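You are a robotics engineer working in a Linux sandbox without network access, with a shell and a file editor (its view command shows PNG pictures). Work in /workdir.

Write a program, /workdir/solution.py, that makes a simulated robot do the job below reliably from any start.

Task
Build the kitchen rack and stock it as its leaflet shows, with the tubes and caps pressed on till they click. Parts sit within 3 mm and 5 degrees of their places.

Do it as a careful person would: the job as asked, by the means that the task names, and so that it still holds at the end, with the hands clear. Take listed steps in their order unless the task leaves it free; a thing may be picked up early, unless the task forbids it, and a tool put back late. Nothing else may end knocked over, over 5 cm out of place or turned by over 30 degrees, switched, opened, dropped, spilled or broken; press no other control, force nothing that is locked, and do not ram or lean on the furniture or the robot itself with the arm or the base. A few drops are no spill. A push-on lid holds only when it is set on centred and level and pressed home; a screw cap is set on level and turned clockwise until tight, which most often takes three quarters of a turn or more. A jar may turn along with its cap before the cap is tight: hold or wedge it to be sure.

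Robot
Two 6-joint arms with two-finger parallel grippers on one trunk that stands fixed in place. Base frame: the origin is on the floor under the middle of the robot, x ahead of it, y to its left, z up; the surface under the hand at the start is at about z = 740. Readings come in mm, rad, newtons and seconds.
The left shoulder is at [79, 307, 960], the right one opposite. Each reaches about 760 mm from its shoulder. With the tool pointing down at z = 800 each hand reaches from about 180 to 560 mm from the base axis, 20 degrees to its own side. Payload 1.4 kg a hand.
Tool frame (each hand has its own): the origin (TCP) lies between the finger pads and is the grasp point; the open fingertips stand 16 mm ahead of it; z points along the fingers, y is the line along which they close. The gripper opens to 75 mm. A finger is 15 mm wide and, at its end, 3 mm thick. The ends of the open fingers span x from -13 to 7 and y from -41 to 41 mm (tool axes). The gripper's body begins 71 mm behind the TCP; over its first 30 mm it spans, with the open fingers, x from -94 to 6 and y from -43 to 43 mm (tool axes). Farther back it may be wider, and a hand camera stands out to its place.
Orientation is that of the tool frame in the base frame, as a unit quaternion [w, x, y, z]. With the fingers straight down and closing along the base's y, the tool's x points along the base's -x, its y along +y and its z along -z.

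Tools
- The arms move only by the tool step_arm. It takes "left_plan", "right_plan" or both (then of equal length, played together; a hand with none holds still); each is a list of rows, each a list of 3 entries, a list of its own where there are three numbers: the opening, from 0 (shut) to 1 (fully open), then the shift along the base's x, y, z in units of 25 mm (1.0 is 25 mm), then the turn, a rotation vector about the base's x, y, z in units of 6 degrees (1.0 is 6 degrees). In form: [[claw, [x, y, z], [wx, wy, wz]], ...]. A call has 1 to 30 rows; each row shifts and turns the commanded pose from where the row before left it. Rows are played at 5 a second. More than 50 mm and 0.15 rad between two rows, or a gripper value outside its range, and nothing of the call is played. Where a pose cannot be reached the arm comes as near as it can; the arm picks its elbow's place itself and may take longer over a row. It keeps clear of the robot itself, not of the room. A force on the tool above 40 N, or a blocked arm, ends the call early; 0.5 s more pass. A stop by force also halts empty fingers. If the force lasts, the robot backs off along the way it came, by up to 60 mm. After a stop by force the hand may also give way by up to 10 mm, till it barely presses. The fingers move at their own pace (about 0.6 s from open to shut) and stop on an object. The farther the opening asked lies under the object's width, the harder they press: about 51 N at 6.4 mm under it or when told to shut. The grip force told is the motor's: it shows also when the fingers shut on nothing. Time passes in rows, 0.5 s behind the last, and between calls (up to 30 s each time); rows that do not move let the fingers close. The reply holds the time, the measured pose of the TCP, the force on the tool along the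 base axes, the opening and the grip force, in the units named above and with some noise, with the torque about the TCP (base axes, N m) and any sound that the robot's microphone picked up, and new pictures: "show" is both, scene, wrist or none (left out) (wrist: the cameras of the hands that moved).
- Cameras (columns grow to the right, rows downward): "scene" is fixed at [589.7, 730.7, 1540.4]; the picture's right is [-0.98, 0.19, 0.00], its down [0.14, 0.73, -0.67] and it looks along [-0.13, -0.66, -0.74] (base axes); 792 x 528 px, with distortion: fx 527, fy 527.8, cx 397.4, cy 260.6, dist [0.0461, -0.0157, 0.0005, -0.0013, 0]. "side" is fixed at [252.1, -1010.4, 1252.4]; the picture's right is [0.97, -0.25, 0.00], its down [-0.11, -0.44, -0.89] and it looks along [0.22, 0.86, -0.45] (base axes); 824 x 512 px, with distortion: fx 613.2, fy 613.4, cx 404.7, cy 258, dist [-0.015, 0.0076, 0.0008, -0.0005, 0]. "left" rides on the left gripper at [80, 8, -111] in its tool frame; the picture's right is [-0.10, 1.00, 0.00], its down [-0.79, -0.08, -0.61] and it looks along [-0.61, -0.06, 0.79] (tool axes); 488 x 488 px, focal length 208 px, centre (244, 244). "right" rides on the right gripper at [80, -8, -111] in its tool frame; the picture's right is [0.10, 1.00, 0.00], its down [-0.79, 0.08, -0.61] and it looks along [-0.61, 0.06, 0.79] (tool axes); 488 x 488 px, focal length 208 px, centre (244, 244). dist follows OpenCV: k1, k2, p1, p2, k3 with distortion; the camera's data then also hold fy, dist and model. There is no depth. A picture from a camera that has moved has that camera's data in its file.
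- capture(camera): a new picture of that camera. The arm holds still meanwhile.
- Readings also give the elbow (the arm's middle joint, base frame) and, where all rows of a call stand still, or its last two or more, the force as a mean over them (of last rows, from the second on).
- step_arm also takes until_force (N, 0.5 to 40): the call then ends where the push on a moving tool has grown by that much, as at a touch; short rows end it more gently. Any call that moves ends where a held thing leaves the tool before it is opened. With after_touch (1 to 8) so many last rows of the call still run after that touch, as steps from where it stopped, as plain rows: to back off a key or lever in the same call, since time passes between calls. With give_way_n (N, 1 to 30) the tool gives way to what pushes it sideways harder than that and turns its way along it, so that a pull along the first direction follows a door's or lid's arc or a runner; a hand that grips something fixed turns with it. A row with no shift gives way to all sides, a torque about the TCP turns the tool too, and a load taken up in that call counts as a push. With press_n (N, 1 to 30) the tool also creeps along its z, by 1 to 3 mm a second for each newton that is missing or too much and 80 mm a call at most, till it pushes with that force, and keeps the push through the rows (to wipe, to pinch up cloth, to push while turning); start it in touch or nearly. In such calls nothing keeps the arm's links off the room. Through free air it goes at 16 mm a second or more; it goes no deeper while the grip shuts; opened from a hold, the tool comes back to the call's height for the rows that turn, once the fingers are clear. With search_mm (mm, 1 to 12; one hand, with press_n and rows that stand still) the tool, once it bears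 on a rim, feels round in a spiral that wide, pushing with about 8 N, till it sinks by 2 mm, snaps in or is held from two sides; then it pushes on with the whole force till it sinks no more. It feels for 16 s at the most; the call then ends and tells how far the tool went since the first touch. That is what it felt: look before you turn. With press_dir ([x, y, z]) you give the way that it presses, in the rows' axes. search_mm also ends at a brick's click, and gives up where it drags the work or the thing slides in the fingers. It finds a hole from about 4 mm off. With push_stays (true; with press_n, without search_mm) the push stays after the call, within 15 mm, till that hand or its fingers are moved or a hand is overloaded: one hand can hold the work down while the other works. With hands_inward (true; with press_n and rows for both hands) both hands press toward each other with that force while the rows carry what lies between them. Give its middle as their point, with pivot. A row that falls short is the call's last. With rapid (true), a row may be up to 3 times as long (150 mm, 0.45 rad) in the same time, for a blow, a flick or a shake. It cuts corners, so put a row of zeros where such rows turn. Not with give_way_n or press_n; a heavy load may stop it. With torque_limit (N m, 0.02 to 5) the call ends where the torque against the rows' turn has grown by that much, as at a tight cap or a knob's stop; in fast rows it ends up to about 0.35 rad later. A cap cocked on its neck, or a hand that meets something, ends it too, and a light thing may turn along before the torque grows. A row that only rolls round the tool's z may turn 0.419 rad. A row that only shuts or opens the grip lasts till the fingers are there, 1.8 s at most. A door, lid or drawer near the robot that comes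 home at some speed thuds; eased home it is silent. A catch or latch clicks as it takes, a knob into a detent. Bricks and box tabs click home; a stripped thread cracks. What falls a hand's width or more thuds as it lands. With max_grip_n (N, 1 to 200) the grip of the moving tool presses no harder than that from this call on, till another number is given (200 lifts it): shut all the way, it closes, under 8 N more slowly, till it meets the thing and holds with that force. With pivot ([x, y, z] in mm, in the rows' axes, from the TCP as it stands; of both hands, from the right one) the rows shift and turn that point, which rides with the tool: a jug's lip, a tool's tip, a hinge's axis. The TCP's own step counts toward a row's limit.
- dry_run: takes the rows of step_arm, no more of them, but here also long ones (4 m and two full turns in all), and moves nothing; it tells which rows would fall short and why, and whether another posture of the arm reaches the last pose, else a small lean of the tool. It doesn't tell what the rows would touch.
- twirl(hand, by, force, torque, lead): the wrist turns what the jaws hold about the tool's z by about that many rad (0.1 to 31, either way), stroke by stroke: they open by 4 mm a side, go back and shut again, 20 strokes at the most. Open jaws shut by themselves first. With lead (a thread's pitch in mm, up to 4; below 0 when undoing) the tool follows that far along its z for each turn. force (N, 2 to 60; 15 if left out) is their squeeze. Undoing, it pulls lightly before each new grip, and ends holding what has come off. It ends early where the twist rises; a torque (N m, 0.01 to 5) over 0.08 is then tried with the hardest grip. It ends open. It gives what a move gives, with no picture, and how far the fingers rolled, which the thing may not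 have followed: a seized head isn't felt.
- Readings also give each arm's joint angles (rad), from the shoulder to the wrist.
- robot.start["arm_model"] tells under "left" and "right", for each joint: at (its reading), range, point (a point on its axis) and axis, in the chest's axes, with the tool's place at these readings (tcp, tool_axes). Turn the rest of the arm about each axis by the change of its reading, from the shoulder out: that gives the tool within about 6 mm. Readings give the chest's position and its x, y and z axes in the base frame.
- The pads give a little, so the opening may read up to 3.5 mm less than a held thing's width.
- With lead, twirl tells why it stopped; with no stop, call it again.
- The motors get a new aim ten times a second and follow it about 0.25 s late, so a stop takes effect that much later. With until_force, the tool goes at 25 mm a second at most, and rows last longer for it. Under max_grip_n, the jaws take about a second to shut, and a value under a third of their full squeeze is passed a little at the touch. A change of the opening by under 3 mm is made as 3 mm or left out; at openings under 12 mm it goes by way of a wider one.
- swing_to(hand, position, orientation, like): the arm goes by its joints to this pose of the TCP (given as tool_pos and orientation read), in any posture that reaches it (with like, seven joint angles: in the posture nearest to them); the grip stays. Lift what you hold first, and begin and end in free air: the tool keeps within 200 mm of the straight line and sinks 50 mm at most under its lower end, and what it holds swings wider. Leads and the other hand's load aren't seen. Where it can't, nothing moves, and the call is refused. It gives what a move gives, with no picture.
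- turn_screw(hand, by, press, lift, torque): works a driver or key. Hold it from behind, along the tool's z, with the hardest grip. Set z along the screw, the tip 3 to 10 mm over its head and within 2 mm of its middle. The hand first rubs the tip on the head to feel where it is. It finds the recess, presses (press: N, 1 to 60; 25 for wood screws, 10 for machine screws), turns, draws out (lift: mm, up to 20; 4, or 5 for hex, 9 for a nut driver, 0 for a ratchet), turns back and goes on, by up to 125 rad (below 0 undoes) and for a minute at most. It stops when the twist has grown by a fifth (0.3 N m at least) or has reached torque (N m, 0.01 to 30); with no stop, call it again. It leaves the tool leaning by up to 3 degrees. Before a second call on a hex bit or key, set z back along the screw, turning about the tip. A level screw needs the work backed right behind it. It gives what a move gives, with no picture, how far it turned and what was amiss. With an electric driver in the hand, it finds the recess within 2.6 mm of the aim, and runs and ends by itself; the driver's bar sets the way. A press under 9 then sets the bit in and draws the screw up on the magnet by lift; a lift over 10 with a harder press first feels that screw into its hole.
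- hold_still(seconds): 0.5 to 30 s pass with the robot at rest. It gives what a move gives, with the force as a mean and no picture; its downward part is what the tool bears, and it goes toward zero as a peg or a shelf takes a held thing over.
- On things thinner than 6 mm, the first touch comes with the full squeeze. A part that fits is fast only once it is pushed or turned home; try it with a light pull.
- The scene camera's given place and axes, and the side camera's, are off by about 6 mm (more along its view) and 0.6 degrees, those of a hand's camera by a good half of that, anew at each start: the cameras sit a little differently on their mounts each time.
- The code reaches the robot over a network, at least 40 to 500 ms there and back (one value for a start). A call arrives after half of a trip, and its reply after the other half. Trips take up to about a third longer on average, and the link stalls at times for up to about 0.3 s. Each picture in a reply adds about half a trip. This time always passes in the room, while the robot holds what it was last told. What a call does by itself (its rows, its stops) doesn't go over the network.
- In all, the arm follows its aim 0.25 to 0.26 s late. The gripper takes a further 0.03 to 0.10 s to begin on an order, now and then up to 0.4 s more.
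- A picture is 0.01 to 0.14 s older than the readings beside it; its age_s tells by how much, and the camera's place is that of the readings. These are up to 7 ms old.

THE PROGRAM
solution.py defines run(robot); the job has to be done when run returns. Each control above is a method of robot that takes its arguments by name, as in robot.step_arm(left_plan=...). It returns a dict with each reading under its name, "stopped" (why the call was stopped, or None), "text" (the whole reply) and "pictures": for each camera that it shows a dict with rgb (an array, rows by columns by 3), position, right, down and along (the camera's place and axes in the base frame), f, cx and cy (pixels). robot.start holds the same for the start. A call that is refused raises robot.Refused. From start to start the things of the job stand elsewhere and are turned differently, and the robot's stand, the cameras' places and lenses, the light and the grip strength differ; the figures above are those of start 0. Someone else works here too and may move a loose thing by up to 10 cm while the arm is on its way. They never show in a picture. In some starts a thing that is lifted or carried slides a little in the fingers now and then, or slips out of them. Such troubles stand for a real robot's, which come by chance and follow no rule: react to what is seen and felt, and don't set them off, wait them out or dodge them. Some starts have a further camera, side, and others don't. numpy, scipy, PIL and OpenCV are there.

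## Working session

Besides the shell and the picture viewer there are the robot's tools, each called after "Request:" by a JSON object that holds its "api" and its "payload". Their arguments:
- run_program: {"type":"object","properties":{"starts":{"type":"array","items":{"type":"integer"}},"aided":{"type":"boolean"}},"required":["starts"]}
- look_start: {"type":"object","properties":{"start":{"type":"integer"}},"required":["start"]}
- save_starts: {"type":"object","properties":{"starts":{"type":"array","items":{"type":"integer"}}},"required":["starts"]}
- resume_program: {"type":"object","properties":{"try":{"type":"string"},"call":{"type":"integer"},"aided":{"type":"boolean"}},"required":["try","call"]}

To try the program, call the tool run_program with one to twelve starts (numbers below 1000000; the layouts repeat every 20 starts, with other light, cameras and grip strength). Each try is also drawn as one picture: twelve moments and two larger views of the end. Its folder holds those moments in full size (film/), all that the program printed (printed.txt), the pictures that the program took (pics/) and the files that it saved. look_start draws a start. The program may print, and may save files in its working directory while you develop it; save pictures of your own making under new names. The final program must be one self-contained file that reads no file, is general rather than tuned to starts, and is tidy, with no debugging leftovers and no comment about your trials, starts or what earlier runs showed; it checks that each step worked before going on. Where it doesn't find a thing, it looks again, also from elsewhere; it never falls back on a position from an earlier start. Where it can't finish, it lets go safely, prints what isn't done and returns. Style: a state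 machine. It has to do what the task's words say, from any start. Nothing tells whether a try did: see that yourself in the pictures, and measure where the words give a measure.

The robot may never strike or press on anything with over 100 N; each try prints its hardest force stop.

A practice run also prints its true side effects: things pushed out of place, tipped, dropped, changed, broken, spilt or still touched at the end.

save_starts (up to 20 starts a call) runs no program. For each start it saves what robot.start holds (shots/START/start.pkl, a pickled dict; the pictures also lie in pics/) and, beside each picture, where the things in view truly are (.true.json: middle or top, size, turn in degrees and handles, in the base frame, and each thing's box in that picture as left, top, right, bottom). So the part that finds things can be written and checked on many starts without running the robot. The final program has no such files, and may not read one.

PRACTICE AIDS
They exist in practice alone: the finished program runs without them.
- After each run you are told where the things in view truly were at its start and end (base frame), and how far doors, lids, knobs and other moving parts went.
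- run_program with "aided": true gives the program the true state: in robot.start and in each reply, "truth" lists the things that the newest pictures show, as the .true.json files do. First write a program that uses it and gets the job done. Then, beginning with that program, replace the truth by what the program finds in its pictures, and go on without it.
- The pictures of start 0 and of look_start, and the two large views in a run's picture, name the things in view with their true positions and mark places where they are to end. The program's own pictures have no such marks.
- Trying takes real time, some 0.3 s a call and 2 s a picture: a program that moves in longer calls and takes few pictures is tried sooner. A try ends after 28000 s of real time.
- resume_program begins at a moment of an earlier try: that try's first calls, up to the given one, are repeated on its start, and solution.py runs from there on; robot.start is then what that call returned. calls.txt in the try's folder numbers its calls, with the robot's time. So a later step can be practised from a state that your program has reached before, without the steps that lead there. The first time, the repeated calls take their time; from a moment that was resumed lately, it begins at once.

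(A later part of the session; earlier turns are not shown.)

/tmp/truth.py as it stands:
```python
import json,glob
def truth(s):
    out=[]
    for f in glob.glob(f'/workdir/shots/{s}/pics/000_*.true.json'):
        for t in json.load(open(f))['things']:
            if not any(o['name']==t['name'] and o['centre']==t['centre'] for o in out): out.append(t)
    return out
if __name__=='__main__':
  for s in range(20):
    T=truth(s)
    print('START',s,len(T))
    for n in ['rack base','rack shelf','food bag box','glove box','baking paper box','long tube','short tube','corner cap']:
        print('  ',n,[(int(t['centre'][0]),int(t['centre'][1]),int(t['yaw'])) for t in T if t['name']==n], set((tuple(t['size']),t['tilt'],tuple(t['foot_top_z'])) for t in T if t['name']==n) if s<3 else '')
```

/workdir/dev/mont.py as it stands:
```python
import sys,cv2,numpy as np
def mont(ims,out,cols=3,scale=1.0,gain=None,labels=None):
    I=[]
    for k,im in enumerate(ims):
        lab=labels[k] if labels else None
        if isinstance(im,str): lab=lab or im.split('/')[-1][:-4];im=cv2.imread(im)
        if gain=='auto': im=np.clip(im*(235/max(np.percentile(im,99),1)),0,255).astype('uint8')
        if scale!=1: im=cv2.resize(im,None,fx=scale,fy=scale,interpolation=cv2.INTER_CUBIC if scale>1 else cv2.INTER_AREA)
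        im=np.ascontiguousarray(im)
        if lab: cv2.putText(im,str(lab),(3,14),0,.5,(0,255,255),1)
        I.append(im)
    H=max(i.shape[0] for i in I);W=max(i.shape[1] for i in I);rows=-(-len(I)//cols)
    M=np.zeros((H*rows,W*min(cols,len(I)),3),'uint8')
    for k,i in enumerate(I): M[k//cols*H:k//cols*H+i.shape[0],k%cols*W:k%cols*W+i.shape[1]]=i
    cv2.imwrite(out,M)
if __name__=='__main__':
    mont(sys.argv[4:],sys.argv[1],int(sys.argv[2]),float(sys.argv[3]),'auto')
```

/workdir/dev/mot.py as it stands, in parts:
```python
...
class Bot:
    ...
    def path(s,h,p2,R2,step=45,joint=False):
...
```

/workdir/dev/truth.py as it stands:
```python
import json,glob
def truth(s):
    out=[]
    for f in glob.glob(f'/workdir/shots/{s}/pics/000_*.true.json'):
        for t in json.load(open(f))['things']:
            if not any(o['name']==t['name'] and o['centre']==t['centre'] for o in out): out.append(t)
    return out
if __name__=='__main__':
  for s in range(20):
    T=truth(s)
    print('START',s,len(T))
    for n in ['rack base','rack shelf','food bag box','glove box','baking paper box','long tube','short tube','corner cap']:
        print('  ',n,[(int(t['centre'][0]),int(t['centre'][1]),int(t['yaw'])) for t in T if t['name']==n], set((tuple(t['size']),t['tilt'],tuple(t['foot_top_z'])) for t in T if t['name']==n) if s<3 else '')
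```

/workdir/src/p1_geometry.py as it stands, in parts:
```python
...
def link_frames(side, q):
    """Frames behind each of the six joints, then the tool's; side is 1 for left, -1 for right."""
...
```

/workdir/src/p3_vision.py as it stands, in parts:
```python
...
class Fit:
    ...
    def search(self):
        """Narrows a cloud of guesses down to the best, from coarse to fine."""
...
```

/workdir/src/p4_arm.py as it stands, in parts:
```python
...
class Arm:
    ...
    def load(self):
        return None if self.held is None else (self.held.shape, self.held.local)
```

```bash
cd /workdir; cat src/p3_vision.py src/p3z_finding.py
```

```text
# ---------------------------------------------------------------- belief and pictures

class Belief:
    """One Gaussian over the errors of the arms, the cameras and the parts' places."""

    def __init__(self):
        self.x, self.P = np.zeros(0), np.zeros((0, 0))
        self.things = []

    def add(self, spread, mean=0.0):
        at = slice(len(self.x), len(self.x) + len(spread))
        self.x = np.r_[self.x, np.zeros(len(spread)) + mean]
        self.P = np.pad(self.P, (0, len(spread)))
        self.forget(at, spread)
        return at

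    def forget(self, at, spread):
        self.P[at], self.P[:, at] = 0, 0
        self.P[at, at] = np.diag(np.square(spread))

    def loosen(self, at, spread):
        self.P[at, at] += np.diag(np.square(spread))

    def replace(self, at, G):
        """From now on these six errors are G times those of before."""
        PG = self.P @ G.T
        self.P[:, at], self.P[at] = PG, PG.T
        self.P[at, at] = G @ PG

    def columns(self, at, block):
        J = np.zeros((6, len(self.x)))
        J[:, at] = block
        return J

    def update(self, G, step, information):
        """Takes in a fit that moved the twist G x by step and added this information on it."""
        PG = self.P @ G.T
        S = G @ PG
        self.x += PG @ np.linalg.solve(S + 1e-12 * np.eye(6), step)
        self.P -= PG @ np.linalg.solve(information @ S + np.eye(6), information) @ PG.T
        self.P = (self.P + self.P.T) / 2
        for thing in self.things:
            thing.local = thing.local @ nudge(self.x[thing.at])
            self.x[thing.at] = 0


def spread(across, up, tilt, turn):
    """Doubt in a pose: mm across and along its z, degrees of tilt and of turn about its z."""
    return np.array([across, across, up, tilt * DEG, tilt * DEG, turn * DEG])


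class Thing:
    """Anything with a pose, given in the world or in a parent (a hand or another thing)."""

    def __init__(self, belief, kind, shape, pose, doubt, parent=None):
        self.belief, self.kind, self.shape = belief, kind, shape
        self.local, self.parent, self.at = pose, parent, belief.add(doubt)
        belief.things.append(self)

    @property
    def pose(self):
        return self.local if self.parent is None else self.parent.pose @ self.local

    @property
    def place(self):
        return self.pose[:3, 3]

    def jacobian(self):
        J = self.belief.columns(self.at, adjoint(self.pose))
        return J if self.parent is None else J + self.parent.jacobian()

    def put(self, local, doubt, parent=None):
        self.local, self.parent = local, parent
        self.belief.forget(self.at, doubt)

    def loosen(self, doubt, axes=np.eye(4)):
        """Adds doubt, which is given along axes that have this pose on the thing."""
        root = adjoint(axes) * doubt
        self.belief.P[self.at, self.at] += root @ root.T


class Picture:
    """A camera's picture, with its colours measured against the table's."""

    def __init__(self, data, camera, table_colour=None):
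        self.camera, self.silhouettes = camera, {}
        self.rgb = data["rgb"].astype(np.float32)
        self.size = np.array(self.rgb.shape[1::-1])
        self.focal, self.centre = data["f"], np.array([data["cx"], data["cy"]]) - 0.5
        soft = cv2.GaussianBlur(self.rgb, (0, 0), 1.0)
        self.noise = 1.0 + 2.0 * np.median(np.abs(self.rgb - soft)[::3, ::3])
        self.light = soft.mean(2) + 2
        self.colour = np.log(soft[..., [0, 2]] + 2) - np.log(soft[..., 1:2] + 2)
        self.table_colour = self.find_table_colour(table_colour)
        self.colour -= self.table_colour

    def find_table_colour(self, earlier):
        grid = np.mgrid[240:800:12, -520:580:12, TABLE_Z:TABLE_Z + 1].reshape(3, -1).T
        uv, seen = self.pixels(apply(inverse(self.camera.pose), grid))
        colours = self.colour[uv[seen, 1].astype(int), uv[seen, 0].astype(int)]
        expected, width = ((0.16, -0.27), (0.13, 0.17)) if earlier is None else (earlier, (0.08, 0.12))
        wooden = colours[(np.abs(colours - expected) < width).all(1)]
        found = np.median(wooden, 0) if len(wooden) > 100 else np.array(expected)
        return np.float32(found if earlier is None else (found + 2 * earlier) / 3)

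    def project(self, points):
        """Pixels of points given in the camera's axes."""
        return points[..., :2] / np.maximum(points[..., 2:], 1) * self.focal + self.centre

    def pixels(self, points, border=3):
        uv = self.project(points)
        return uv, (points[..., 2] > 15) & (uv > border).all(-1) & (uv < self.size - 1 - border).all(-1)

    def likeness(self, colours, window=(slice(None), slice(None))):
        """From 0 to 1, how well each pixel has one of these colours."""
        off = [(self.colour[window] - np.float32(c[:2])) / np.float32(c[2:]) for c in colours]
        return np.exp(-0.5 * np.min([(o * o).sum(-1) for o in off], 0))

    def dark(self):
        """From 0 to 1, how much darker each pixel is than its surroundings."""
        usual = cv2.medianBlur(np.uint8(np.minimum(self.light, 255)), 61) + np.float32(1)
        return np.clip((0.5 - self.light / usual) / 0.15, 0, 1)

    def wood(self):
        return self.likeness(WOOD) * (1 - self.dark)

    def silhouette(self, thing):
        """On a coarse grid, the pixels whose rays meet the thing."""
        width, height = self.size
        uv = np.mgrid[1.5:width:4, 1.5:height:4].T
        rays = unit(np.dstack([(uv - self.centre) / self.focal, np.ones(uv.shape[:2])])).reshape(-1, 3)
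        pose = inverse(self.camera.pose) @ thing.pose
        return np.isfinite(thing.shape.depth(inverse(pose)[:3, 3], rays @ pose[:3, :3])).reshape(uv.shape[:2])

    def covered(self, things):
        """The pixels that show one of these things, or lie next to one."""
        for thing in things:
            if thing not in self.silhouettes:
                self.silhouettes[thing] = self.silhouette(thing)
        mask = np.uint8(np.any([self.silhouettes[thing] for thing in things], 0))
        return cv2.dilate(cv2.resize(mask, tuple(self.size), interpolation=cv2.INTER_NEAREST), np.ones((5, 5), np.uint8)) > 0

    def lookup(self, image, points):
        """The image's values at points given in the camera's axes; zero beyond its borders."""
        uv = np.clip(self.project(points) + 1.5, 0, self.size + 1).astype(int) * (points[..., 2:] > 15)
        return np.pad(image, ((1, 1), (1, 1)) + ((0, 0),) * (image.ndim - 2))[uv[..., 1], uv[..., 0]]

    def sample(self, image, uv):
        flat = uv.reshape(len(uv), -1, 2).astype(np.float32)
        values = cv2.remap(image, flat, None, cv2.INTER_LINEAR, borderMode=cv2.BORDER_REPLICATE)
        return values.reshape(uv.shape[:-1] + image.shape[2:])


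class Outline:
    """The edges of a shape that a picture should show, with the shape at a pose in the camera's axes.

    Each edge may show a little off its true place, and more so on shiny metal: these are its biases.
    """

    def __init__(self, picture, shape, pose, screens):
        self.picture, self.shape = picture, shape
        eye = inverse(pose)[:3, 3]
        samples = shape.edges(eye)
        seen = picture.pixels(apply(pose, samples[0]), 4)[1]
        points, steps, edge, crease = (values[seen] for values in samples)
        at = apply(pose, points)
        along = picture.project(apply(pose, points + steps)) - picture.project(at)
        normal = unit(along)[:, ::-1] * (1, -1)
        aside = np.c_[normal, np.zeros(len(at))] * at[:, 2:] / picture.focal
        far = norm(at)
        own = shape.depth(eye, unit(np.vstack([at + 0.9 * aside, at - 0.9 * aside])) @ pose[:3, :3]).reshape(2, -1)
        wide = unit(np.vstack([at + 2.5 * aside, at - 2.5 * aside]))
        other = np.full(len(wide), np.inf)
        for screen, screen_pose in screens:
            other = np.minimum(other, screen.depth(inverse(screen_pose)[:3, 3], wide @ screen_pose[:3, :3]))
        free = (own.max(0) > far - 2.5) & (other.reshape(2, -1).min(0) > far - 3)
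        stands_out = (own.max(0) > far + 7) & (own.min(0) < far + 7)
        keep = free & (stands_out | crease) & (norm(along) > 0.15)
        outward = np.where(own[0] < own[1], -1, 1)
        self.points, self.normal = points[keep], (normal * outward[:, None])[keep]
        doubt = outward * np.where(crease | (not shape.shiny), 0.25, 0.9)
        self.biases = (edge[keep, None] == np.unique(edge[keep])) * doubt[keep, None]
        self.border = np.isinf(own.max(0))[keep]
        self.half = np.clip(norm(along), 0.7, 3.0)[keep]
        self.weight = np.where(self.border, 1.0, np.where(crease[keep] & shape.shiny, 1.5, 0.35)) * np.clip(norm(along)[keep], 0.3, 1.5) / 1.5

    def pixels(self, pose):
        return self.picture.project(apply(pose, self.points))

    def slopes(self, pose):
        """How each sample's pixel moves with a twist in the shape's axes."""
        step = np.array([0.05] * 3 + [0.0005] * 3)
        return np.moveaxis((self.pixels(pose @ nudge(np.diag(step))) - self.pixels(pose)) / step[:, None, None], 0, -1)

    def scorer(self, pose, blur, reach):
        """A function that rates many poses near this one by how well the edges meet the picture."""
        picture, uv = self.picture, self.pixels(pose)
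        low = np.clip(uv.min(0) - reach, 0, picture.size - 8).astype(int)
        high = np.clip(uv.max(0) + reach, low + 8, picture.size).astype(int)
        window = (slice(low[1], high[1]), slice(low[0], high[0]))
        layers = np.dstack([picture.likeness(self.shape.colours, window), picture.colour[window] * 5,
                            np.log(picture.light[window]) * 2]).astype(np.float32)
        layers = cv2.GaussianBlur(layers, (0, 0), blur)
        gy, gx = (g * np.float32(2.5 * np.hypot(blur, 1)) for g in np.gradient(layers, axis=(0, 1)))
        tensor = np.dstack([(a[..., 1:] * b[..., 1:]).sum(2) for a, b in ((gx, gx), (gx, gy), (gy, gy))])
        tensor /= tensor[..., :1] + tensor[..., 2:] + 0.4
        field = np.pad(np.dstack([gx[..., 0], gy[..., 0], tensor]), ((1, 1), (1, 1), (0, 0)))
        pick = np.unique(np.linspace(0, len(uv) - 1, 160).astype(int))
        (nx, ny), border = self.normal[pick].T, self.border[pick]
        mix = np.c_[-nx * border, -ny * border, nx * nx - 0.3, 2 * nx * ny, ny * ny - 0.3]
        mix = np.float32(mix * self.weight[pick, None] / self.weight[pick].sum())

        def score(poses):
            at = np.clip(picture.project(apply(poses, self.points[pick])) - low + 1.5, 0, high - low + 1).astype(int)
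            return np.einsum("hsk,sk->h", field[at[..., 1], at[..., 0]], mix)
        return score

    def find_edges(self, pose, reach):
        """Offsets along each normal at which the picture has an edge, and how sure each one is."""
        picture, uv = self.picture, self.pixels(pose)
        s = np.arange(-reach - 3.5, reach + 3.6, 0.5)
        along = self.normal[:, ::-1] * (1, -1) * self.half[:, None]
        grid = uv[:, None, None] + s[:, None, None] * self.normal[:, None, None]
        profile = picture.sample(picture.rgb, grid + np.linspace(-1, 1, 5)[:, None] * along[:, None, None]).mean(2)
        inner, outer = profile[:, 3:-6] + profile[:, 4:-5], profile[:, 5:-4] + profile[:, 6:-3]
        inner, outer = (inner + profile[:, 2:-7]) / 3, (outer + profile[:, 7:-2]) / 3
        level = norm(profile).mean(1, keepdims=True) + 5
        hue = norm(np.cross(inner, outer)) / level
        shade = np.abs(norm(outer) - norm(inner))
        strength = np.hypot(hue, shade * np.where(self.border, 0.2, 0.5)[:, None])
        before, here, after = strength[:, :-2], strength[:, 1:-1], strength[:, 2:]
        offset = s[5:-6] + 0.25 + 0.25 * np.clip((before - after) / np.minimum(before - 2 * here + after, -1e-6), -1, 1)
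        floor = 0.012 * level + 0.25 * picture.noise
        sure = ((here >= before) & (here > after)) * here ** 2 / (here ** 2 + floor ** 2)
        sure *= np.minimum(here / (strength.max(1, keepdims=True) + 1e-6) * 2, 1)
        inside = np.log(profile[:, 1:-10] + 2)
        off = [(inside[..., [0, 2]] - inside[..., 1:2] - picture.table_colour - c[:2]) / c[2:] for c in self.shape.colours]
        alike = np.exp(-0.125 * np.min([(o * o).sum(-1) for o in off], 0))
        return offset, sure * np.where(self.border[:, None], 0.3 + 0.7 * alike, 1)


class Fit:
    """The pose of a thing that best explains one picture, given what was believed before."""

    def __init__(self, picture, thing, screens, roughly_there=False):
        self.thing, self.quality, self.count = thing, 0.0, 0
        to_camera = inverse(picture.camera.pose)
        screens = [(shape, to_camera @ pose) for shape, pose in screens]
        self.start = to_camera @ thing.pose
        self.G = adjoint(inverse(thing.pose)) @ (thing.jacobian() - picture.camera.jacobian())
        self.prior = self.G @ thing.belief.P @ self.G.T + np.diag(spread(0.05, 0.05, 0.02, 0.02) ** 2)
        self.sight = np.r_[inverse(self.start)[:3, 3], 0, 0, 0]
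        self.pixel = norm(self.sight) / picture.focal
        self.cloud = self.prior
        if roughly_there:
            near = np.diag(spread(4, 4, 4.5, 4.5) ** 2) + np.outer(self.sight, self.sight) * 0.03 ** 2
            self.cloud = np.linalg.inv(np.linalg.inv(self.prior) + np.linalg.inv(near))
        self.step, self.surprise = np.zeros(6), 0.0
        for stage in (self.search, self.refine, self.refine):
            self.outline = Outline(picture, thing.shape, self.pose, screens)
            if self.outline.weight.sum() < 6:
                self.quality = self.count = 0.0
                return
            stage()

    @property
    def pose(self):
        return self.start @ nudge(self.step)

    def search(self):
        """Narrows a cloud of guesses down to the best, from coarse to fine."""
        slopes = self.outline.slopes(self.start)
        doubt = np.sqrt(np.percentile(np.einsum("sik,kl,sil->s", slopes, self.cloud, slopes), 80))
        if doubt < 1.0:
            return
        rng, root = np.random.default_rng(0), np.linalg.cholesky(self.cloud)
        guesses = rng.normal(size=(int(np.clip(200 * doubt, 400, 2500)), 6)) * 1.3
        blur = np.clip(doubt / 3, 1.2, 4)
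        for width in (0.45, 0.3, 0.2, 0.12, 0.08):
            score = self.outline.scorer(self.start, blur, 4 * doubt + 8)
            rating = score(self.start @ nudge(guesses @ root.T)) - 0.004 * (guesses ** 2).sum(1)
            best = guesses[np.argsort(-rating)[:20]]
            pairs = rng.integers(0, 20, (3, 350))
            fresh = best[pairs[0] // 2] + 0.6 * (best[pairs[1]] - best[pairs[2]])
            guesses = np.vstack([best, fresh + rng.normal(size=fresh.shape) * width * min(1, 3 / doubt)])
            blur = max(blur * 0.7, 0.8)
        self.step = root @ best[0]

    def refine(self):
        outline = self.outline
        offset, sure = outline.find_edges(self.pose, 3)
        J = np.c_[np.einsum("si,sik->sk", outline.normal, outline.slopes(self.pose)), outline.biases]
        state = np.r_[self.step, np.zeros(J.shape[1] - 6)]
        offset, stiffness = offset + (J @ state)[:, None], np.eye(len(state))
        stiffness[:6, :6] = np.linalg.inv(self.prior)
        scale = min(1, 40 / outline.weight.sum()) / 0.4 ** 2
        for width in (1.5, 1.1, 0.8, 0.7, 0.6):
            miss = offset - (J @ state)[:, None]
            vote = sure * np.exp(-0.5 * (miss / width) ** 2)
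            total = vote.sum(1)
            weight = scale * outline.weight * total / (total + 0.15)
            whole = J.T @ (J * weight[:, None]) + stiffness
            state += np.linalg.solve(whole, J.T @ (weight * (vote * miss).sum(1) / (total + 1e-9)) - stiffness @ state)
        self.step, self.information = state[:6], np.linalg.inv(np.linalg.inv(whole)[:6, :6]) - stiffness[:6, :6]
        self.met = (sure * (np.abs(miss) < 0.9)).max(1)
        self.quality = np.average(self.met, weights=outline.weight)
        self.count = outline.weight.sum()
        self.surprise = np.sqrt(self.step @ stiffness[:6, :6] @ self.step)

    def accept(self):
        """Takes the fit in, allowing for errors that all its edges share."""
        shared = np.diag((spread(0.3, 0.3, 0.15, 0.15) * self.pixel) ** 2)
        shared += np.outer(self.sight, self.sight) * (0.002 + 0.4 * self.pixel / self.thing.shape.radius) ** 2
        soften = np.linalg.inv(np.eye(6) + self.information @ shared)
        information = soften @ self.information
        stiffness = np.linalg.inv(self.prior)
        step = np.linalg.solve(stiffness + information, soften @ (stiffness + self.information) @ self.step)
        self.thing.belief.update(self.G, step, information)


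# ---------------------------------------------------------------- finding parts

GRID_STEP = 8
TABLE_GRID = np.mgrid[184:1000:GRID_STEP, -760:820:GRID_STEP, TABLE_Z:TABLE_Z + 1][..., 0].transpose(1, 2, 0)


def family(kind):
    return kind.split()[-1]


def on_table(kind, turn):
    """The pose in which a part that is turned in this way rests on the table, over the origin."""
    lowest = -BASE_PADS if kind == "base" else apply(turn, SHAPES[kind].corners)[:, 2].min()
    return shift(z=TABLE_Z - lowest) @ turn


def ways_to_lie(kind):
    """Poses in which a part can rest, the usual one first."""
    upright, on_its_side = frame(), spin(1, np.pi / 2)
    turns = {"tube": (on_its_side, upright), "cap": (upright, on_its_side)}.get(family(kind), (upright,))
    return [on_table(kind, turn) for turn in turns]


def lying_doubt(kind, pose, across, turn):
    """Doubt in the pose of a part that rests on the table; a round part's turn about its axis is of no account."""
    up = np.abs(pose[2, :3]) > 0.7
    turns = np.where(up, turn, 0.05) * (1, 1, 0.001 if SHAPES[kind].radius < 60 else 1)
    return np.r_[np.where(up, 0.2, across), turns * DEG]


Verdict = collections.namedtuple("Verdict", "filled worst_filled worst_border in_view")


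class Colours:
    """Rates poses of one kind of part in a picture: its colours should fill it and the table's surround it."""

    def __init__(self, picture, kind, covered):
        self.picture, self.shape, self.to_camera = picture, SHAPES[kind], inverse(picture.camera.pose)
        own, chief = picture.likeness(self.shape.colours), picture.likeness(self.shape.colours[:1])
        if family(kind) == "tube":
            own = np.maximum(np.minimum(1 - picture.wood, 1.5 * own ** 0.25), picture.dark)
        self.layers = np.dstack([own, picture.wood, np.ones_like(own), chief]) * ~covered[..., None]
        self.body = self.shape.corners.copy()
        if family(kind) in ("base", "shelf"):
            self.body[:, 2] = np.clip(self.body[:, 2], 0, TRAY_RIM)
        low, high = self.body.min(0), self.body.max(0)
        self.middle, self.half = (low + high) / 2, (high - low) / 2
        self.core = self.middle + np.random.default_rng(0).uniform(-1, 1, (50, 3)) * (self.half - 3)
        corners = block(*zip(low - 3, high + 3)).points
        self.shell = np.vstack([line(p, q, int(norm(q - p) / norm(self.half) * 5) + 1)[0]
                                for p, q in itertools.combinations(corners, 2) if np.count_nonzero(p - q) == 1])

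    def rate(self, poses):
        """A quick rating of many poses, with the part taken as a block."""
        poses = self.to_camera @ poses
        core, shell = (self.picture.lookup(self.layers, apply(poses, points)) for points in (self.core, self.shell))
        eye = inverse(poses)[..., None, :3, 3]
        t = (self.middle + np.array([-1, 1])[:, None, None, None] * self.half - eye) / (self.shell - eye + 1e-9)
        beside = t.min(0).max(-1) > t.max(0).min(-1)
        core, shell = core.mean(-2), (shell * beside[..., None]).sum(-2) / (beside.sum(-1, keepdims=True) + 1e-9)
        filled, bordered = core[:, 0] / (core[:, 2] + 0.02), shell[:, 1] / (shell[:, 2] + 0.02)
        return (filled - 0.2) * bordered * np.minimum((core[:, 2] + shell[:, 2]) / 1.4, 1) * np.minimum(core[:, 3] * 5, 1)

    def outline(self, points):
        """The corners of the pixels' hull, for points given in the camera's axes."""
        return cv2.convexHull(np.float32(self.picture.project(points)))[:, 0].astype(float)

    def judge(self, pose):
        """How well the part's true outline at this pose agrees with the colours."""
        picture, points = self.picture, apply(self.to_camera @ pose, self.body)
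        outline = self.outline(points)
        ahead = np.roll(outline, -1, 0) - outline
        way = np.r_[0, np.cumsum(norm(ahead))]
        at = np.linspace(0, way[-1], 120, endpoint=False)
        edge = np.minimum(np.searchsorted(way, at, "right"), len(ahead)) - 1
        along = unit(ahead[edge])
        rim, out = outline[edge] + along * (at - way[edge])[:, None], along[:, ::-1] * (1, -1)
        inside = rim.mean(0) + (rim - 1.5 * out - rim.mean(0)) * np.array([1, 0.85, 0.6, 0.3])[:, None, None]
        uv = np.concatenate([inside, rim + out * np.array([2.5, 4])[:, None, None]])
        values = picture.sample(self.layers, uv) * ((uv > 0) & (uv < picture.size - 1)).all(-1, keepdims=True)
        core, shell = values[:4].mean(0), values[4:].mean(0)
        sides = np.maximum(out @ around(8)[:, :2].T, 0).T ** 4
        return Verdict(core[:, 0].mean() / (core[:, 2].mean() + 0.02), ((sides @ core[:, 0] + 0.5) / (sides @ core[:, 2] + 0.5)).min(),
                       ((sides @ shell[:, 1] + 0.5) / (sides @ shell[:, 2] + 0.5)).min(), core[:, 2].mean() * (points[:, 2].min() > 15))

    def tube_lengths(self, pose):
        """For a tube on this pose's axis: from -1 (short) to 1 (long), and the best pose for each kind."""
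        gain, found, sums = self.layers[..., 0] - 0.33 * self.layers[..., 2], {}, []
        for kind in ("long tube", "short tube"):
            poses, rated = pose @ shift(z=np.arange(-20, 21, 2.0)), []
            for each in poses:
                mask = np.zeros(gain.shape, np.uint8)
                cv2.fillConvexPoly(mask, np.int32(16 * self.outline(apply(self.to_camera @ each, SHAPES[kind].corners))), 1, shift=4)
                rated.append((gain[mask > 0].sum(), np.count_nonzero(mask)))
            rated = np.array(rated)
            best = (rated[:, 0] - 0.001 * rated[:, 1] * np.abs(np.arange(-10, 11))).argmax()
            found[kind] = poses[best]
            sums.append(rated[best])
        more_gain, more_area = sums[0] - sums[1]
        return np.clip(more_gain / (0.33 * max(more_area, 20)), -1, 1), found

    def guesses(self, rest, most):
        """The likeliest poses of a part that lies in this way, best first."""
        shape, rng = self.shape, np.random.default_rng(0)
        rest = moved(rest, -apply(rest, self.middle[None])[0] * (1, 1, 0))
        step = 1 + int(shape.radius / 70)
        seeds = TABLE_GRID[::step, ::step].reshape(-1, 3) * (1, 1, 0)
        local = apply(self.to_camera, seeds + apply(rest, self.middle[None]))
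        tint = self.picture.lookup(cv2.blur(self.layers, (3 * step ** 2,) * 2), local)
        near_table = self.picture.lookup(cv2.blur(self.layers[..., 1], (40 * step ** 2,) * 2), local)
        seeds = seeds[(tint[:, 0] > 0.4) & (tint[:, 3] > 0.15) & (near_table > 0.1) & (norm(local) < 620)]
        turns = np.arange(12 if shape.radius > 28 or abs(rest[2, 2]) < 0.5 else 1) * np.pi / 12
        places = np.c_[np.repeat(seeds[:, :2], len(turns), 0), np.tile(turns, len(seeds))]

        def posed(places):
            return shift(places[..., 0], places[..., 1]) @ spin(2, places[..., 2]) @ rest

        rating, found = np.concatenate([self.rate(posed(p)) for p in np.array_split(places, len(places) // 1000 + 1)]), []
        while len(found) < most and rating.max(initial=0) > 0.12:
            best = places[rating.argmax()]
            rating[norm(places[:, :2] - best[:2]) < 0.6 * shape.radius] = 0
            for width in (1, 0.7, 0.4, 0.25):
                tries = np.vstack([best, best + rng.normal(size=(100, 3)) * (4 * step, 4 * step, 0.12) * width])
                rated = self.rate(posed(tries))
                best = tries[rated.argmax()]
            found.append((rated.max(), posed(best)))
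        return sorted(found, key=lambda guess: -guess[0])
```

```bash
cd /workdir; cat dev/ed.py dev/sh.py dev/snap.py dev/sim0.py dev/vv.py; ls runs/024_start2 | head -20; python3 dev/sh.py 024_2 560 620 2 | cut -c1-220 | tail -30
```

```text
import glob
def sub(f,a,b,n=1):
    f=glob.glob(f'/workdir/src/{f}_*.py')[0] if '/' not in f else f
    s=open(f).read(); assert a in s,(f,a); assert n==0 or s.count(a)==1,(f,a,s.count(a)); open(f,'w').write(s.replace(a,b))
def func(f,name,text):
    """replace def/class block"""
    import re
    f=glob.glob(f'/workdir/src/{f}_*.py')[0];L=open(f).read().split('\n')
    I=[i for i,l in enumerate(L) if re.match(rf'\s*(def|class) {name}\b',l)];assert len(I)==1,(name,I);i=I[0];ind=len(L[i])-len(L[i].lstrip());j=i+1
    while j<len(L) and (not L[j].strip() or len(L[j])-len(L[j].lstrip())>ind): j+=1
    while not L[j-1].strip(): j-=1
    if not text.strip():
        while L[i-1].strip().startswith('@'): i-=1
        while not L[i-1].strip(): i-=1
    L[i:j]=text.strip('\n').split('\n') if text.strip() else [];open(f,'w').write('\n'.join(L))
import sys,re
# compact log: sh.py run from to
a,b=int(sys.argv[2]),int(sys.argv[3]);n=0;K=int(sys.argv[4]) if len(sys.argv)>4 else 3
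for l in open('/workdir/runs/'+sys.argv[1].replace('_','_start')+'/log.txt'):
    m=re.search(r'#(\d+)',l);n=int(m[1]) if m else n
    if not a<=n<=b: continue
    l=l.rstrip()
    if 'look #' in l:
        h,_,r=l.partition(f'#{n} ');P=r[2:].split(' | ')
        if not r[2:].strip(): continue
        l=f' L{n} '+' | '.join(re.sub(r' v\d\.\d+','',p) for p in P[:K])+(f' +{len(P)-K}' if len(P)>K else '')
    l=re.sub(r' +',' ',l).replace('[ ','[').replace(' ]',']').replace('. ',' ').replace('.]',']').replace('-0 ','0 ') if 'look' in l or l.startswith(' ') else l[:230]
    print(l)
from core import *
import core,types
class _Dummy: pass
def _load(f):
    class U(pickle.Unpickler):
        def persistent_load(s,p): return None if p=='robot' else SHAPES[p[1:]] if p[0]=='S' else getattr(core,p[1:])
    return U(open(f,'rb')).load()
def rdir(run): return '/workdir/runs/'+run.replace('_','_start')
def snap(run,n):
    c,cam,reply,data,png,move=_load(f'{rdir(run)}/s{n:04d}.pkl');data['rgb']=cv2.imdecode(png,1);reply['pictures']={cam.kind:data}
    c.reply,c.move=reply,move
    return c,c.picture(reply,cam)
def snaps(run): return sorted(int(f[-8:-4]) for f in glob.glob(rdir(run)+'/s[0-9]*.pkl'))
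def ck(run,name): return _load(glob.glob(f'{rdir(run)}/ck{name}*.pkl')[0])
from lab import *
def world(s):
    class R: start=pickle.load(open(f'/workdir/shots/{s}/start.pkl','rb'))
    c=Scout(R);T=truth(s)
    def add(k,P): p=Part(c.belief,k,P);p.sightings=3;p.longness=1;c.parts.append(p)
    for t in T:
        if kind_of(t): add(kind_of(t),pose_of(t))
    b=part(c,'base')[0].place;rng=np.random.default_rng(s)
    for k in ('short tube','cap'):
        while 1:
            P=shift(rng.uniform(270,560),b[1]+rng.uniform(-420,0 if k!='cap' else 200))@spin(2,rng.uniform(0,3.14))@ways_to_lie(k)[0]
            if clearance(c.space(),SHAPES[k],P)>20: add(k,P);break
    G=TABLE_GRID;c.bare=1.*((G[...,1]<b[1]+560)&(G[...,1]>-650)&(G[...,0]<b[0]+420)&~((G[...,0]>max(b[0]+200,part(c,'yellow box')[0].place[0]+45))&(abs(G[...,1]-b[1])<215)));c.map_table()
    for a in c.arms: a.q=a.joints(a.berth)[0]
    return c
def plot(c,site=None,s=''):
    im=np.full((215,350,3),255,'uint8');px=lambda p:np.int32(np.c_[175-p[:,1]/4,(950-p[:,0])/4])
    for t in c.parts:
        H=cv2.convexHull(px(apply(t.pose,t.shape.corners)));cv2.fillConvexPoly(im,H,{'base':(60,160,60),'beige shelf':(170,200,210),'orange shelf':(40,130,240),'cap':(0,120,0),'blue box':(220,120,40),'pink box':(200,120,240),'yellow box':(0,210,230)}.get(t.kind,(90,90,90)))
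    cv2.putText(im,str(s),(5,20),0,.6,(0,0,0));cv2.rectangle(im,(0,0),(349,214),(0,0,0));return im
if __name__=='__main__':
  for s in map(int,sys.argv[1:]):
    c=world(s);P=Planner(c);t=time.time();P.choose_site();out=[f'{s}: site {P.site[:2,3]} {heading(P.site[:3,0])/DEG:.0f}']
    def do(m,tag):
        if m is None or not np.isfinite(m.cost): out.append(tag+' FAIL');return False
        if m.tray is None: m.part.local=m.goal
        else: m.part.local=shift(*m.place);m.part.parent=m.tray
        out.append(f'{tag}{m.arm.name[0].upper()}{m.cost:.0f}');return True
    nm=lambda p:p.kind[:2]
    for p in P.in_the_way(SHAPES['base'],P.site[None],18): do(P.put_aside(p),'>'+nm(p))
    do(P.set_base(),'base')
    for p in sorted(P.awkward(),key=lambda p:p.shape.radius):
        m=P.put_aside(p)
        if m is None and 'box' in p.kind:
            w=P.tow(p)
            if w is None: out.append('TOW FAIL');continue
            for o in P.in_the_way(p.shape,w.swept,14):
                if o is not p: do(P.put_aside(o,[(p.shape,x) for x in w.swept[::3]]),'>>'+nm(o))
            H=p.pose@w.hook;out.append(f'tow{w.arm.name[0].upper()} t{np.degrees(np.arccos(-H[2,2])):.0f} sl{w.arm.joints(H)[1]:.0f} o{w.hook[0,3]:.0f} l{norm(w.way):.0f}');p.local=w.swept[-1]
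            if p not in P.awkward(): continue
            m=P.put_aside(p)
        do(m,f'+{nm(p)}({P.checked[p][1]:.0f})')
    cv2.imwrite(f'/tmp/sim{s:02d}.png',plot(c,s=s));out.append('|')
    while P.next_step():
        if not do(P.mount(),''): out.append(P.next_step()[0]);break
    print(*out,f'{time.time()-t:.0f}s',flush=True)
import sys,cv2,glob,numpy as np
# usage: vv.py run_start n1 n2 ... [-s size] [-c x0,y0,x1,y1] [-w cols]
a=sys.argv[1:];o={}
for k in('-s','-c','-w'):
    if k in a: i=a.index(k);o[k]=a[i+1];del a[i:i+2]
ims=[];d=None
for x in a:
    if '_' in x: d=f'/workdir/runs/{x.replace("_","_start")}';continue
    im=cv2.imread(f'{d}/v{int(x):04d}.jpg')
    if im is None: print('no',x);continue
    if '-c' in o: x0,y0,x1,y1=map(int,o['-c'].split(','));im=im[y0:y1,x0:x1]
    s=int(o.get('-s',488));im=cv2.resize(im,(s,s*im.shape[0]//im.shape[1]),interpolation=cv2.INTER_AREA);cv2.putText(im,x,(4,16),0,.55,(255,0,255),2);ims.append(im)
w=int(o.get('-w',min(len(ims),3)))
while len(ims)%w: ims.append(ims[0]*0)
cv2.imwrite('/tmp/v.png',np.vstack([np.hstack(ims[i:i+w]) for i in range(0,len(ims),w)]))
calls.txt
ck0018_find_parts.pkl
ck0034_choose.pkl
ck0034_take.pkl
ck0044_bring.pkl
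ck0047_fit.pkl
ck0050_release.pkl
ck0053_choose.pkl
ck0053_take.pkl
ck0062_bring.pkl
ck0064_fit.pkl
ck0067_release.pkl
ck0070_choose.pkl
ck0070_take.pkl
ck0080_bring.pkl
ck0094_fit.pkl
ck0098_release.pkl
ck0101_choose.pkl
ck0101_take.pkl
ck0114_bring.pkl
 L561 yellow b q0.74 s1.9 f0.59 [-2.1 0.2 0][-0.1 -0.1 -0.2] T[-8 4 0]y0t0/0 | cap q0.75 s0.8 f0.71 [0.7 -0.8 -0.4][0 0 0] T[-7 3 0]t0/0
 L563 yellow b q0.74 s1.8 f0.65 [0.3 -1.3 0.4][0 0 0] T[-8 4 0]y0t0/0 | cap q0.69 s1.7 f0.65 [0.4 0.8 0.1][0.1 -0.1 -0] T[-7 3 0]t0/0
 #569 t959.0 lead [2 -1.3 2.5] F[6 -0.3 -0.6] w23.0 g52.6
 L571 cap q0.84 s1.4 [-0.5 -0.3 0.2][0 1 -0.1] T[-8 3 -1]t0/1
== #571 t961.9 bring
 L573 cap q0.88 s1.4 [0.2 0.3 -0.1][0 0.2 0.1] T[-7 7 -3]t1/1 | beige sh q0.82 s1.5 [-1.5 0.3 0.4][-0.2 -0.1 -0.1] T[-7 5 -1]y0t0/0 +4
 L575 cap q0.88 s1.3 [0.3 0.2 -0][0 0.1 0.1] T[-7 7 -2]t1/1 | beige sh q0.73 s1.2 [-0.7 0.7 -0.4][0 0.1 0.1] T[-7 5 -1]y0t0/0 +3
 L580 cap q0.83 s0.7 [-0.2 0.1 0][0 -0.1 0] T[-8 6 -3]t1/0 | beige sh q0.76 s1.9 [0.6 1.4 -0.2][0.1 0.1 0.3] T[-7 5 -1]y-0t0/0 +3
== #580 t976.5 fit
 #581 t977.8 miss [0.3 0 11.5] [0 -0.2 -0] lead [2.4 -1.5 -4.3] F[-1.3 -0.6 2.4] w23.0 g51.8
 #582 t978.8 miss [1.1 0.2 1.7] [-0.2 -0.3 0.1] lead [1 -2 -4.2] F[-1 -1.3 2.3] w23.0 g51.9
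 #583 t980.0 miss [0.4 3.2 -3.3] [0.8 0 0] lead [-19.4 20.8 -27.1] F[-0.2 -2.4 12.9] w23.0 g52.3
 !! #584 t981.2 snap
 #584 t981.2 miss [-0.2 4.3 -6.1] [1.4 0.3 0.1] lead [-25.5 28.7 -31.8] F[1.9 -1.5 17.8] w23.0 g52.1
 #585 t982.6 miss [0.4 -0.4 -0.8] [-0.4 0 0.2] lead [2.5 -0.7 -2.3] F[0.9 3.3 0.9] w23.0 g52.1
== #585 t982.6 release
 #586 t984.0 miss [0.2 0 -1.6] [-0.3 0 0.2] lead [2.7 -1.1 -1.4] F[1.2 -0.1 1.7] w41.9 g0.1
 L588 beige sh q0.83 s1.0 [-0.7 0.6 0.3][-0.2 0 -0.1] T[-7 5 -1]y0t0/0 | orange s q0.79 s1.2 [0.3 -0.8 -0.3][0 0.1 0.1] T[-7 6 -3]y0t0/0 +4
== #588 t986.6 choose
No way to go on
== #588 t986.6 give_up
Not done
END t 986.6 calls 588 cpu 64
```

```bash
cd /workdir; cat solution.py | head -60; python3 - <<'P'
import pickle
d=pickle.load(open('runs/025_start0/probe.pkl','rb'))
print(type(d),len(d)); print(d[0])
P
```

```text
import sys
sys.path.insert(0,'/workdir/dev')
from lab import *
def run(robot):
    quiet();c=Scout(robot);rng=np.random.default_rng(start_no());out=[]
    for a in c.arms: c.park(a)
    arm=c.arms[start_no()%2]
    while len(out)<450:
        p=np.array([rng.uniform(170,330),rng.uniform(-200,420)*arm.side,rng.uniform(750,1020)])
        T=frame(p=p)@aimed(rng.uniform(0,6.3),rng.uniform(0,90)*DEG)@spin(2,rng.uniform(0,6.3))
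        q,s=joints_for(arm.side,T)
        if s<10: continue
        P,r=arm.balls(q,40)
        if (P[:,2]-r).min()<742: continue
        g=Space([(ROBOT_STAND,frame())]).gaps(P,r,table=False,within=200).min()
        if g<-5 or (P[:,0]-r)[:-8].min()>190: continue
        path=[link_frames(arm.side,x)[-1] for x in (np.r_[q[0]*.5+arm.q[0]*.5,arm.q[1:3],(arm.q[3:]+q[3:])/2],np.r_[q[0],.3,1.9,q[3]*.7,q[4:]],q)]
        poses=[arm.reading]+path
        rows=[[.5,((b-a)[:3,3]/25).tolist(),(twist_of(b@inverse(a))[3:]/(6*DEG)).tolist()] for a,b in zip(poses,poses[1:])]
        try: t=robot.dry_run(**{arm.name+'_plan':rows})['text']
        except robot.Refused as e: t='REF '+str(e)
        out.append((arm.side,q,g,t))
        if len(out)<12: print(p,g,t)
    pickle.dump(out,open('probe.pkl','wb'))
<class 'list'> 450
(1, array([ 1.21813807,  0.5217338 ,  1.60281987,  0.65513207,  1.55371761,
       -0.37281382]), np.float64(31.234643888503385), 'every row is in reach')
```

```bash
cd /workdir; cat dev/core.py dev/lab.py | head -60; cat > /tmp/a.py <<'P'
import sys; sys.path.insert(0,'/workdir/dev')
from core import *
import pickle,re,collections
d=pickle.load(open('runs/025_start0/probe.pkl','rb'))
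print(collections.Counter(re.sub(r'[\d.]+','N',t)[:150] for s,q,g,t in d).most_common(8))
bad=[(s,q,g,t) for s,q,g,t in d if re.search(r'row 3|rows? [\d, and]*3',t)]
print(len(bad))
for s,q,g,t in sorted(bad,key=lambda x:-x[2])[:45]:
    L=link_frames(s,q);print(q.round(2),round(g),'elb',L[2][:3,3].round(),'wr',L[3][:3,3].round(),'tcp',L[-1][:3,3].round(),t[:60])
P
OMP_NUM_THREADS=1 python3 /tmp/a.py
```

```text
import glob
for _f in sorted(glob.glob('/workdir/src/p*.py')):
    exec(compile(open(_f).read(),_f,'exec'),globals())
import pickle,sys
sys.path.insert(0,'/workdir/dev')
from mont import mont
np.set_printoptions(precision=2,suppress=True,linewidth=170)
def bright(rgb): return np.clip((rgb[...,::-1]/max(np.percentile(rgb,99),1))**.8*240,0,255).astype('uint8')
def draw(pic,fits,sc=3,crop=True,pad=12):
    im=cv2.resize(bright(pic.rgb),None,fx=sc,fy=sc,interpolation=cv2.INTER_CUBIC);U=[]
    for F in fits:
        if not len(F.outline.points): continue
        uv=F.outline.pixels(F.pose);U.append(uv);met=getattr(F,'met',np.zeros(len(uv)))
        if len(met)!=len(uv): met=np.zeros(len(uv))
        for u,b,m in zip(uv,F.outline.border,met): cv2.circle(im,tuple(np.int32(((u+.5)*sc-.5)*16)),15,((0,255,0) if b else (255,255,0)) if m>.4 else (0,0,255),-1,cv2.LINE_AA,4)
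    if crop and U:
        U=np.vstack(U);a=np.int32(np.maximum(U.min(0)-pad,0)*sc);b=np.int32((U.max(0)+pad)*sc);im=im[a[1]:b[1],a[0]:b[0]]
    return np.ascontiguousarray(im)
"""helpers for experiments"""
from core import *
import core,json,os,time
from truth import truth
def kind_of(t):
    n=t['name']
    if n=='rack shelf': return 'beige shelf' if t['centre'][1]>0 else 'orange shelf'
    return {'rack base':'base','long tube':'long tube','short tube':'short tube','corner cap':'cap','food bag box':'blue box','glove box':'pink box','baking paper box':'yellow box'}.get(n)
def pose_of(t):
    k=kind_of(t);x,y,z=t['centre'];R=spin(2,t['yaw']*DEG)
    if 'tube' in k: return shift(x,y,751)@R@spin(2,np.pi/2)@spin(1,np.pi/2)
    return shift(x,y,740+{'base':3,'beige shelf':12,'orange shelf':12}.get(k,0))@R
def doubt_of(k,a,t):
    if 'tube' in k: return np.array([.2,a,a,t*DEG,.1*DEG,.01*DEG])
    return spread(a,.2,.05,t if k!='cap' else .01)
def start_no(): return int(os.getcwd().split('start')[-1].split('_')[0])
def seed(cell,T,a=1.5,t=1):
    for th in T:
        k=kind_of(th)
        if k: cell.parts.append(Thing(cell.belief,k,SHAPES[k],pose_of(th),doubt_of(k,a,t)))
def part(cell,k): return [p for p in cell.parts if p.kind==k]
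class Spy:
    """wraps the robot, logs all replies"""
    def __init__(s,r): s.r=r;s.start=r.start;s.Refused=r.Refused;s.log=[];s.n=0
    def __getattr__(s,k):
        f=getattr(s.r,k)
        def g(**kw):
            r=f(**kw);s.n+=1;s.last=r;s.log.append((k,kw,r));return r
        return g
def extra(r):
    return ' / '.join(l for l in r['text'].split('\n') if not l.startswith(('left_','right_','chest','t:','left joints','right joints','truth')) and l.strip())[:600]
def say(cell,arm,tag='',goal=None):
    r=cell.robot.last;h=arm.name
    print(f"#{cell.robot.n} t{r['t']} {tag}: pos",arm.pose[:3,3],'' if goal is None else f'miss {arm.pose[:3,3]-goal[:3,3]} {np.degrees(norm(twist_of(inverse(goal)@arm.pose)[3:])):.2f}','lead',(arm.command-arm.reading)[:3,3],'F',arm.force,'w',arm.opening,'g',r[h+'_grasp_force'],r['stopped'] or '',extra(r))
def view_pose(arm,target,R,d,up=22):
    a=(37.7-up)*DEG;return frame(R[:3,:3],target-R[:3,:3]@(np.array([-np.sin(a),0,np.cos(a)])*d+arm.camera.local[:3,3]))
def tr(r,name,near):
    T=[t for t in r.get('truth',[]) if t['name']==name];return min(T,key=lambda t:norm(np.array(t['centre'])-near),default=None)

IN_HAND=np.array([1.2,.25,1.2,.4*DEG,1.5*DEG,.4*DEG])
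class Lab:
    def __init__(s,robot,cal=True):
[('every row is in reach', 412), ("left hand would fall short: row N (row N: the arm would meet the robot's body; short by N mm and N rad; no clear posture reaches the last pose from he", 29), ("left hand would fall short: row N (row N: the arm would meet the robot's body; short by N mm and N rad; another posture of the arm reaches the last po", 9)]
34
[ 1.23  1.17  0.67  1.15  1.48 -0.51] 18 elb [ 149.   52. 1062.] wr [ 234. -185. 1053.] tcp [ 239. -181.  809.] left hand would fall short: row 3 (row 3: the arm would meet
[ 1.12  0.96  1.16  0.81  1.12 -0.22] 17 elb [ 162.   88. 1112.] wr [ 267. -129. 1036.] tcp [ 212. -162.  804.] left hand would fall short: row 3 (row 3: the arm would meet
[1.19 0.95 1.19 0.94 1.66 0.21] 15 elb [ 146.   82. 1114.] wr [ 234. -140. 1033.] tcp [ 229. -111.  790.] left hand would fall short: row 3 (row 3: the arm would meet
[ 0.3  -0.64  2.46  1.3   2.09  1.33] 10 elb [ -72.  341. 1171.] wr [ 168.  266. 1169.] tcp [178. 311. 929.] left hand would fall short: row 3 (row 3: the arm would meet
[ 1.1   0.5   1.91  0.94  1.81 -0.1 ] 9 elb [ 126.  170. 1192.] wr [ 221.  -16. 1050.] tcp [218.  84. 829.] left hand would fall short: row 3 (row 3: the arm would meet
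[ 0.51  0.22  2.48  0.63  1.62 -0.61] 8 elb [ 129.  262. 1217.] wr [ 266.  185. 1020.] tcp [211. 254. 793.] left hand would fall short: row 3 (row 3: the arm would meet
[ 1.28  0.89  1.01  1.33  1.52 -0.79] 8 elb [ 125.   84. 1125.] wr [ 198. -156. 1102.] tcp [205. -99. 864.] left hand would fall short: row 3 (row 3: the arm would meet
[-1.27 -0.6   2.85  0.71  1.05  1.35] 8 elb [  21.  178. 1178.] wr [  90.  395. 1070.] tcp [212. 383. 875.] left hand would fall short: row 3 (row 3: the arm would meet
[-0.26  0.08  2.47  0.8   1.66 -0.08] 7 elb [ 100.  311. 1223.] wr [ 281.  358. 1054.] tcp [189. 352. 828.] left hand would fall short: row 3 (row 3: the arm would meet
[ 1.19  0.96  1.15  1.03  1.57 -1.06] 7 elb [ 148.   81. 1111.] wr [ 238. -143. 1037.] tcp [ 266. -109.  797.] left hand would fall short: row 3 (row 3: the arm would meet
[ 0.68  0.46  2.69 -0.95  0.49 -0.11] 6 elb [ 166.  215. 1197.] wr [213. 177. 952.] tcp [202.   1. 825.] left hand would fall short: row 3 (row 3: the arm would meet
[-0.7   0.31  2.4   0.6   1.59  0.56] 6 elb [ 136.  364. 1212.] wr [ 257.  465. 1015.] tcp [210. 400. 784.] left hand would fall short: row 3 (row 3: the arm would meet
[ 0.78 -0.03  2.35  0.83  1.57  1.61] 4 elb [  68.  292. 1224.] wr [ 225.  137. 1102.] tcp [195. 105. 862.] left hand would fall short: row 3 (row 3: the arm would meet
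[0.86 1.04 1.52 1.44 1.55 0.07] 4 elb [ 221.  111. 1093.] wr [340. -28. 920.] tcp [198. 128. 797.] left hand would fall short: row 3 (row 3: the arm would meet
[0.56 0.17 2.57 0.35 1.31 1.3 ] 3 elb [ 116.  265. 1220.] wr [ 244.  186. 1018.] tcp [199. 116. 793.] left hand would fall short: row 3 (row 3: the arm would meet
[ 1.01 -0.52  2.48  1.44  2.11 -1.16] 3 elb [   0.  395. 1189.] wr [ 134.  184. 1151.] tcp [199. 305. 966.] left hand would fall short: row 3 (row 3: the arm would meet
[1.01 0.78 1.73 1.17 1.71 0.52] 3 elb [ 170.  126. 1147.] wr [273. -37. 983.] tcp [189.  98. 797.] left hand would fall short: row 3 (row 3: the arm would meet
[ 0.56  0.14  2.62  0.33  1.45 -1.69] 2 elb [ 109.  270. 1221.] wr [ 233.  192. 1016.] tcp [261. 203. 772.] left hand would fall short: row 3 (row 3: the arm would meet
[ 0.47  0.69  2.13  1.23  1.55 -1.5 ] 2 elb [ 228.  214. 1163.] wr [348. 153. 950.] tcp [196. 277. 804.] left hand would fall short: row 3 (row 3: the arm would meet
[-1.17 -0.25  2.69  1.14  0.98  0.75] 2 elb [  42.  257. 1216.] wr [ 121.  446. 1068.] tcp [187. 297. 905.] left hand would fall short: row 3 (row 3: the arm would meet
[-0.97  0.11  2.53  0.75  0.51 -0.09] 0 elb [  88.  341. 1222.] wr [ 184.  481. 1035.] tcp [256. 333. 893.] left hand would fall short: row 3 (row 3: the arm would meet
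[ 1.49  0.59  2.22 -0.76  2.61 -1.22] -1 elb [  74.  135. 1180.] wr [ 85.  -3. 969.] tcp [257. -91. 900.] left hand would fall short: row 3 (row 3: the arm would meet
[ 1.27  0.08  2.31  0.29  1.63 -0.87] -1 elb [  72.  261. 1223.] wr [ 134.   59. 1086.] tcp [199.  -6. 860.] left hand would fall short: row 3 (row 3: the arm would meet
[ 1.45  0.34  2.19  0.44  2.54 -1.37] -2 elb [  73.  194. 1209.] wr [  96.    5. 1044.] tcp [258.  10. 912.] left hand would fall short: row 3 (row 3: the arm would meet
[ 1.12  0.71  1.64  1.    1.63 -0.87] -2 elb [ 144.  127. 1160.] wr [ 238.  -67. 1029.] tcp [243.  22. 803.] left hand would fall short: row 3 (row 3: the arm would meet
[ 1.19  0.94  1.44  1.14  1.85 -1.3 ] -2 elb [ 146.   84. 1116.] wr [ 225. -115.  982.] tcp [271.   3. 779.] left hand would fall short: row 3 (row 3: the arm would meet
[ 0.08 -0.6   2.45  1.39  2.02 -1.74] -3 elb [ -68.  311. 1179.] wr [ 184.  290. 1168.] tcp [179. 401. 963.] left hand would fall short: row 3 (row 3: the arm would meet
[ 1.14  0.47  1.94  0.71  1.56 -1.38] -3 elb [ 119.  172. 1195.] wr [ 206.  -15. 1051.] tcp [242.   6. 810.] left hand would fall short: row 3 (row 3: the arm would meet
[0.87 0.65 1.68 1.16 1.21 1.17] -3 elb [ 177.  162. 1169.] wr [ 317.   -5. 1043.] tcp [184.   3. 847.] left hand would fall short: row 3 (row 3: the arm would meet
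[-0.13 -0.51  2.64  0.7   1.28  0.37] -4 elb [ -49.  285. 1190.] wr [ 189.  317. 1113.] tcp [231. 260. 883.] left hand would fall short: row 3 (row 3: the arm would meet
[1.17 0.75 1.41 1.27 1.65 1.1 ] -4 elb [ 138.  116. 1153.] wr [ 231. -102. 1066.] tcp [173. -32. 839.] left hand would fall short: row 3 (row 3: the arm would meet
[1.45 0.31 2.29 0.4  2.63 0.06] -4 elb [  72.  199. 1211.] wr [  93.   24. 1032.] tcp [234.  62. 870.] left hand would fall short: row 3 (row 3: the arm would meet
[ 1.01 -0.26  2.75  0.12  1.32 -1.67] -5 elb [  35.  340. 1215.] wr [ 140.  174. 1057.] tcp [209.  67. 846.] left hand would fall short: row 3 (row 3: the arm would meet
[-0.28 -0.2   2.58  1.1   1.43  1.75] -5 elb [  29.  291. 1219.] wr [ 233.  350. 1083.] tcp [185. 267. 861.] left hand would fall short: row 3 (row 3: the arm would meet
```

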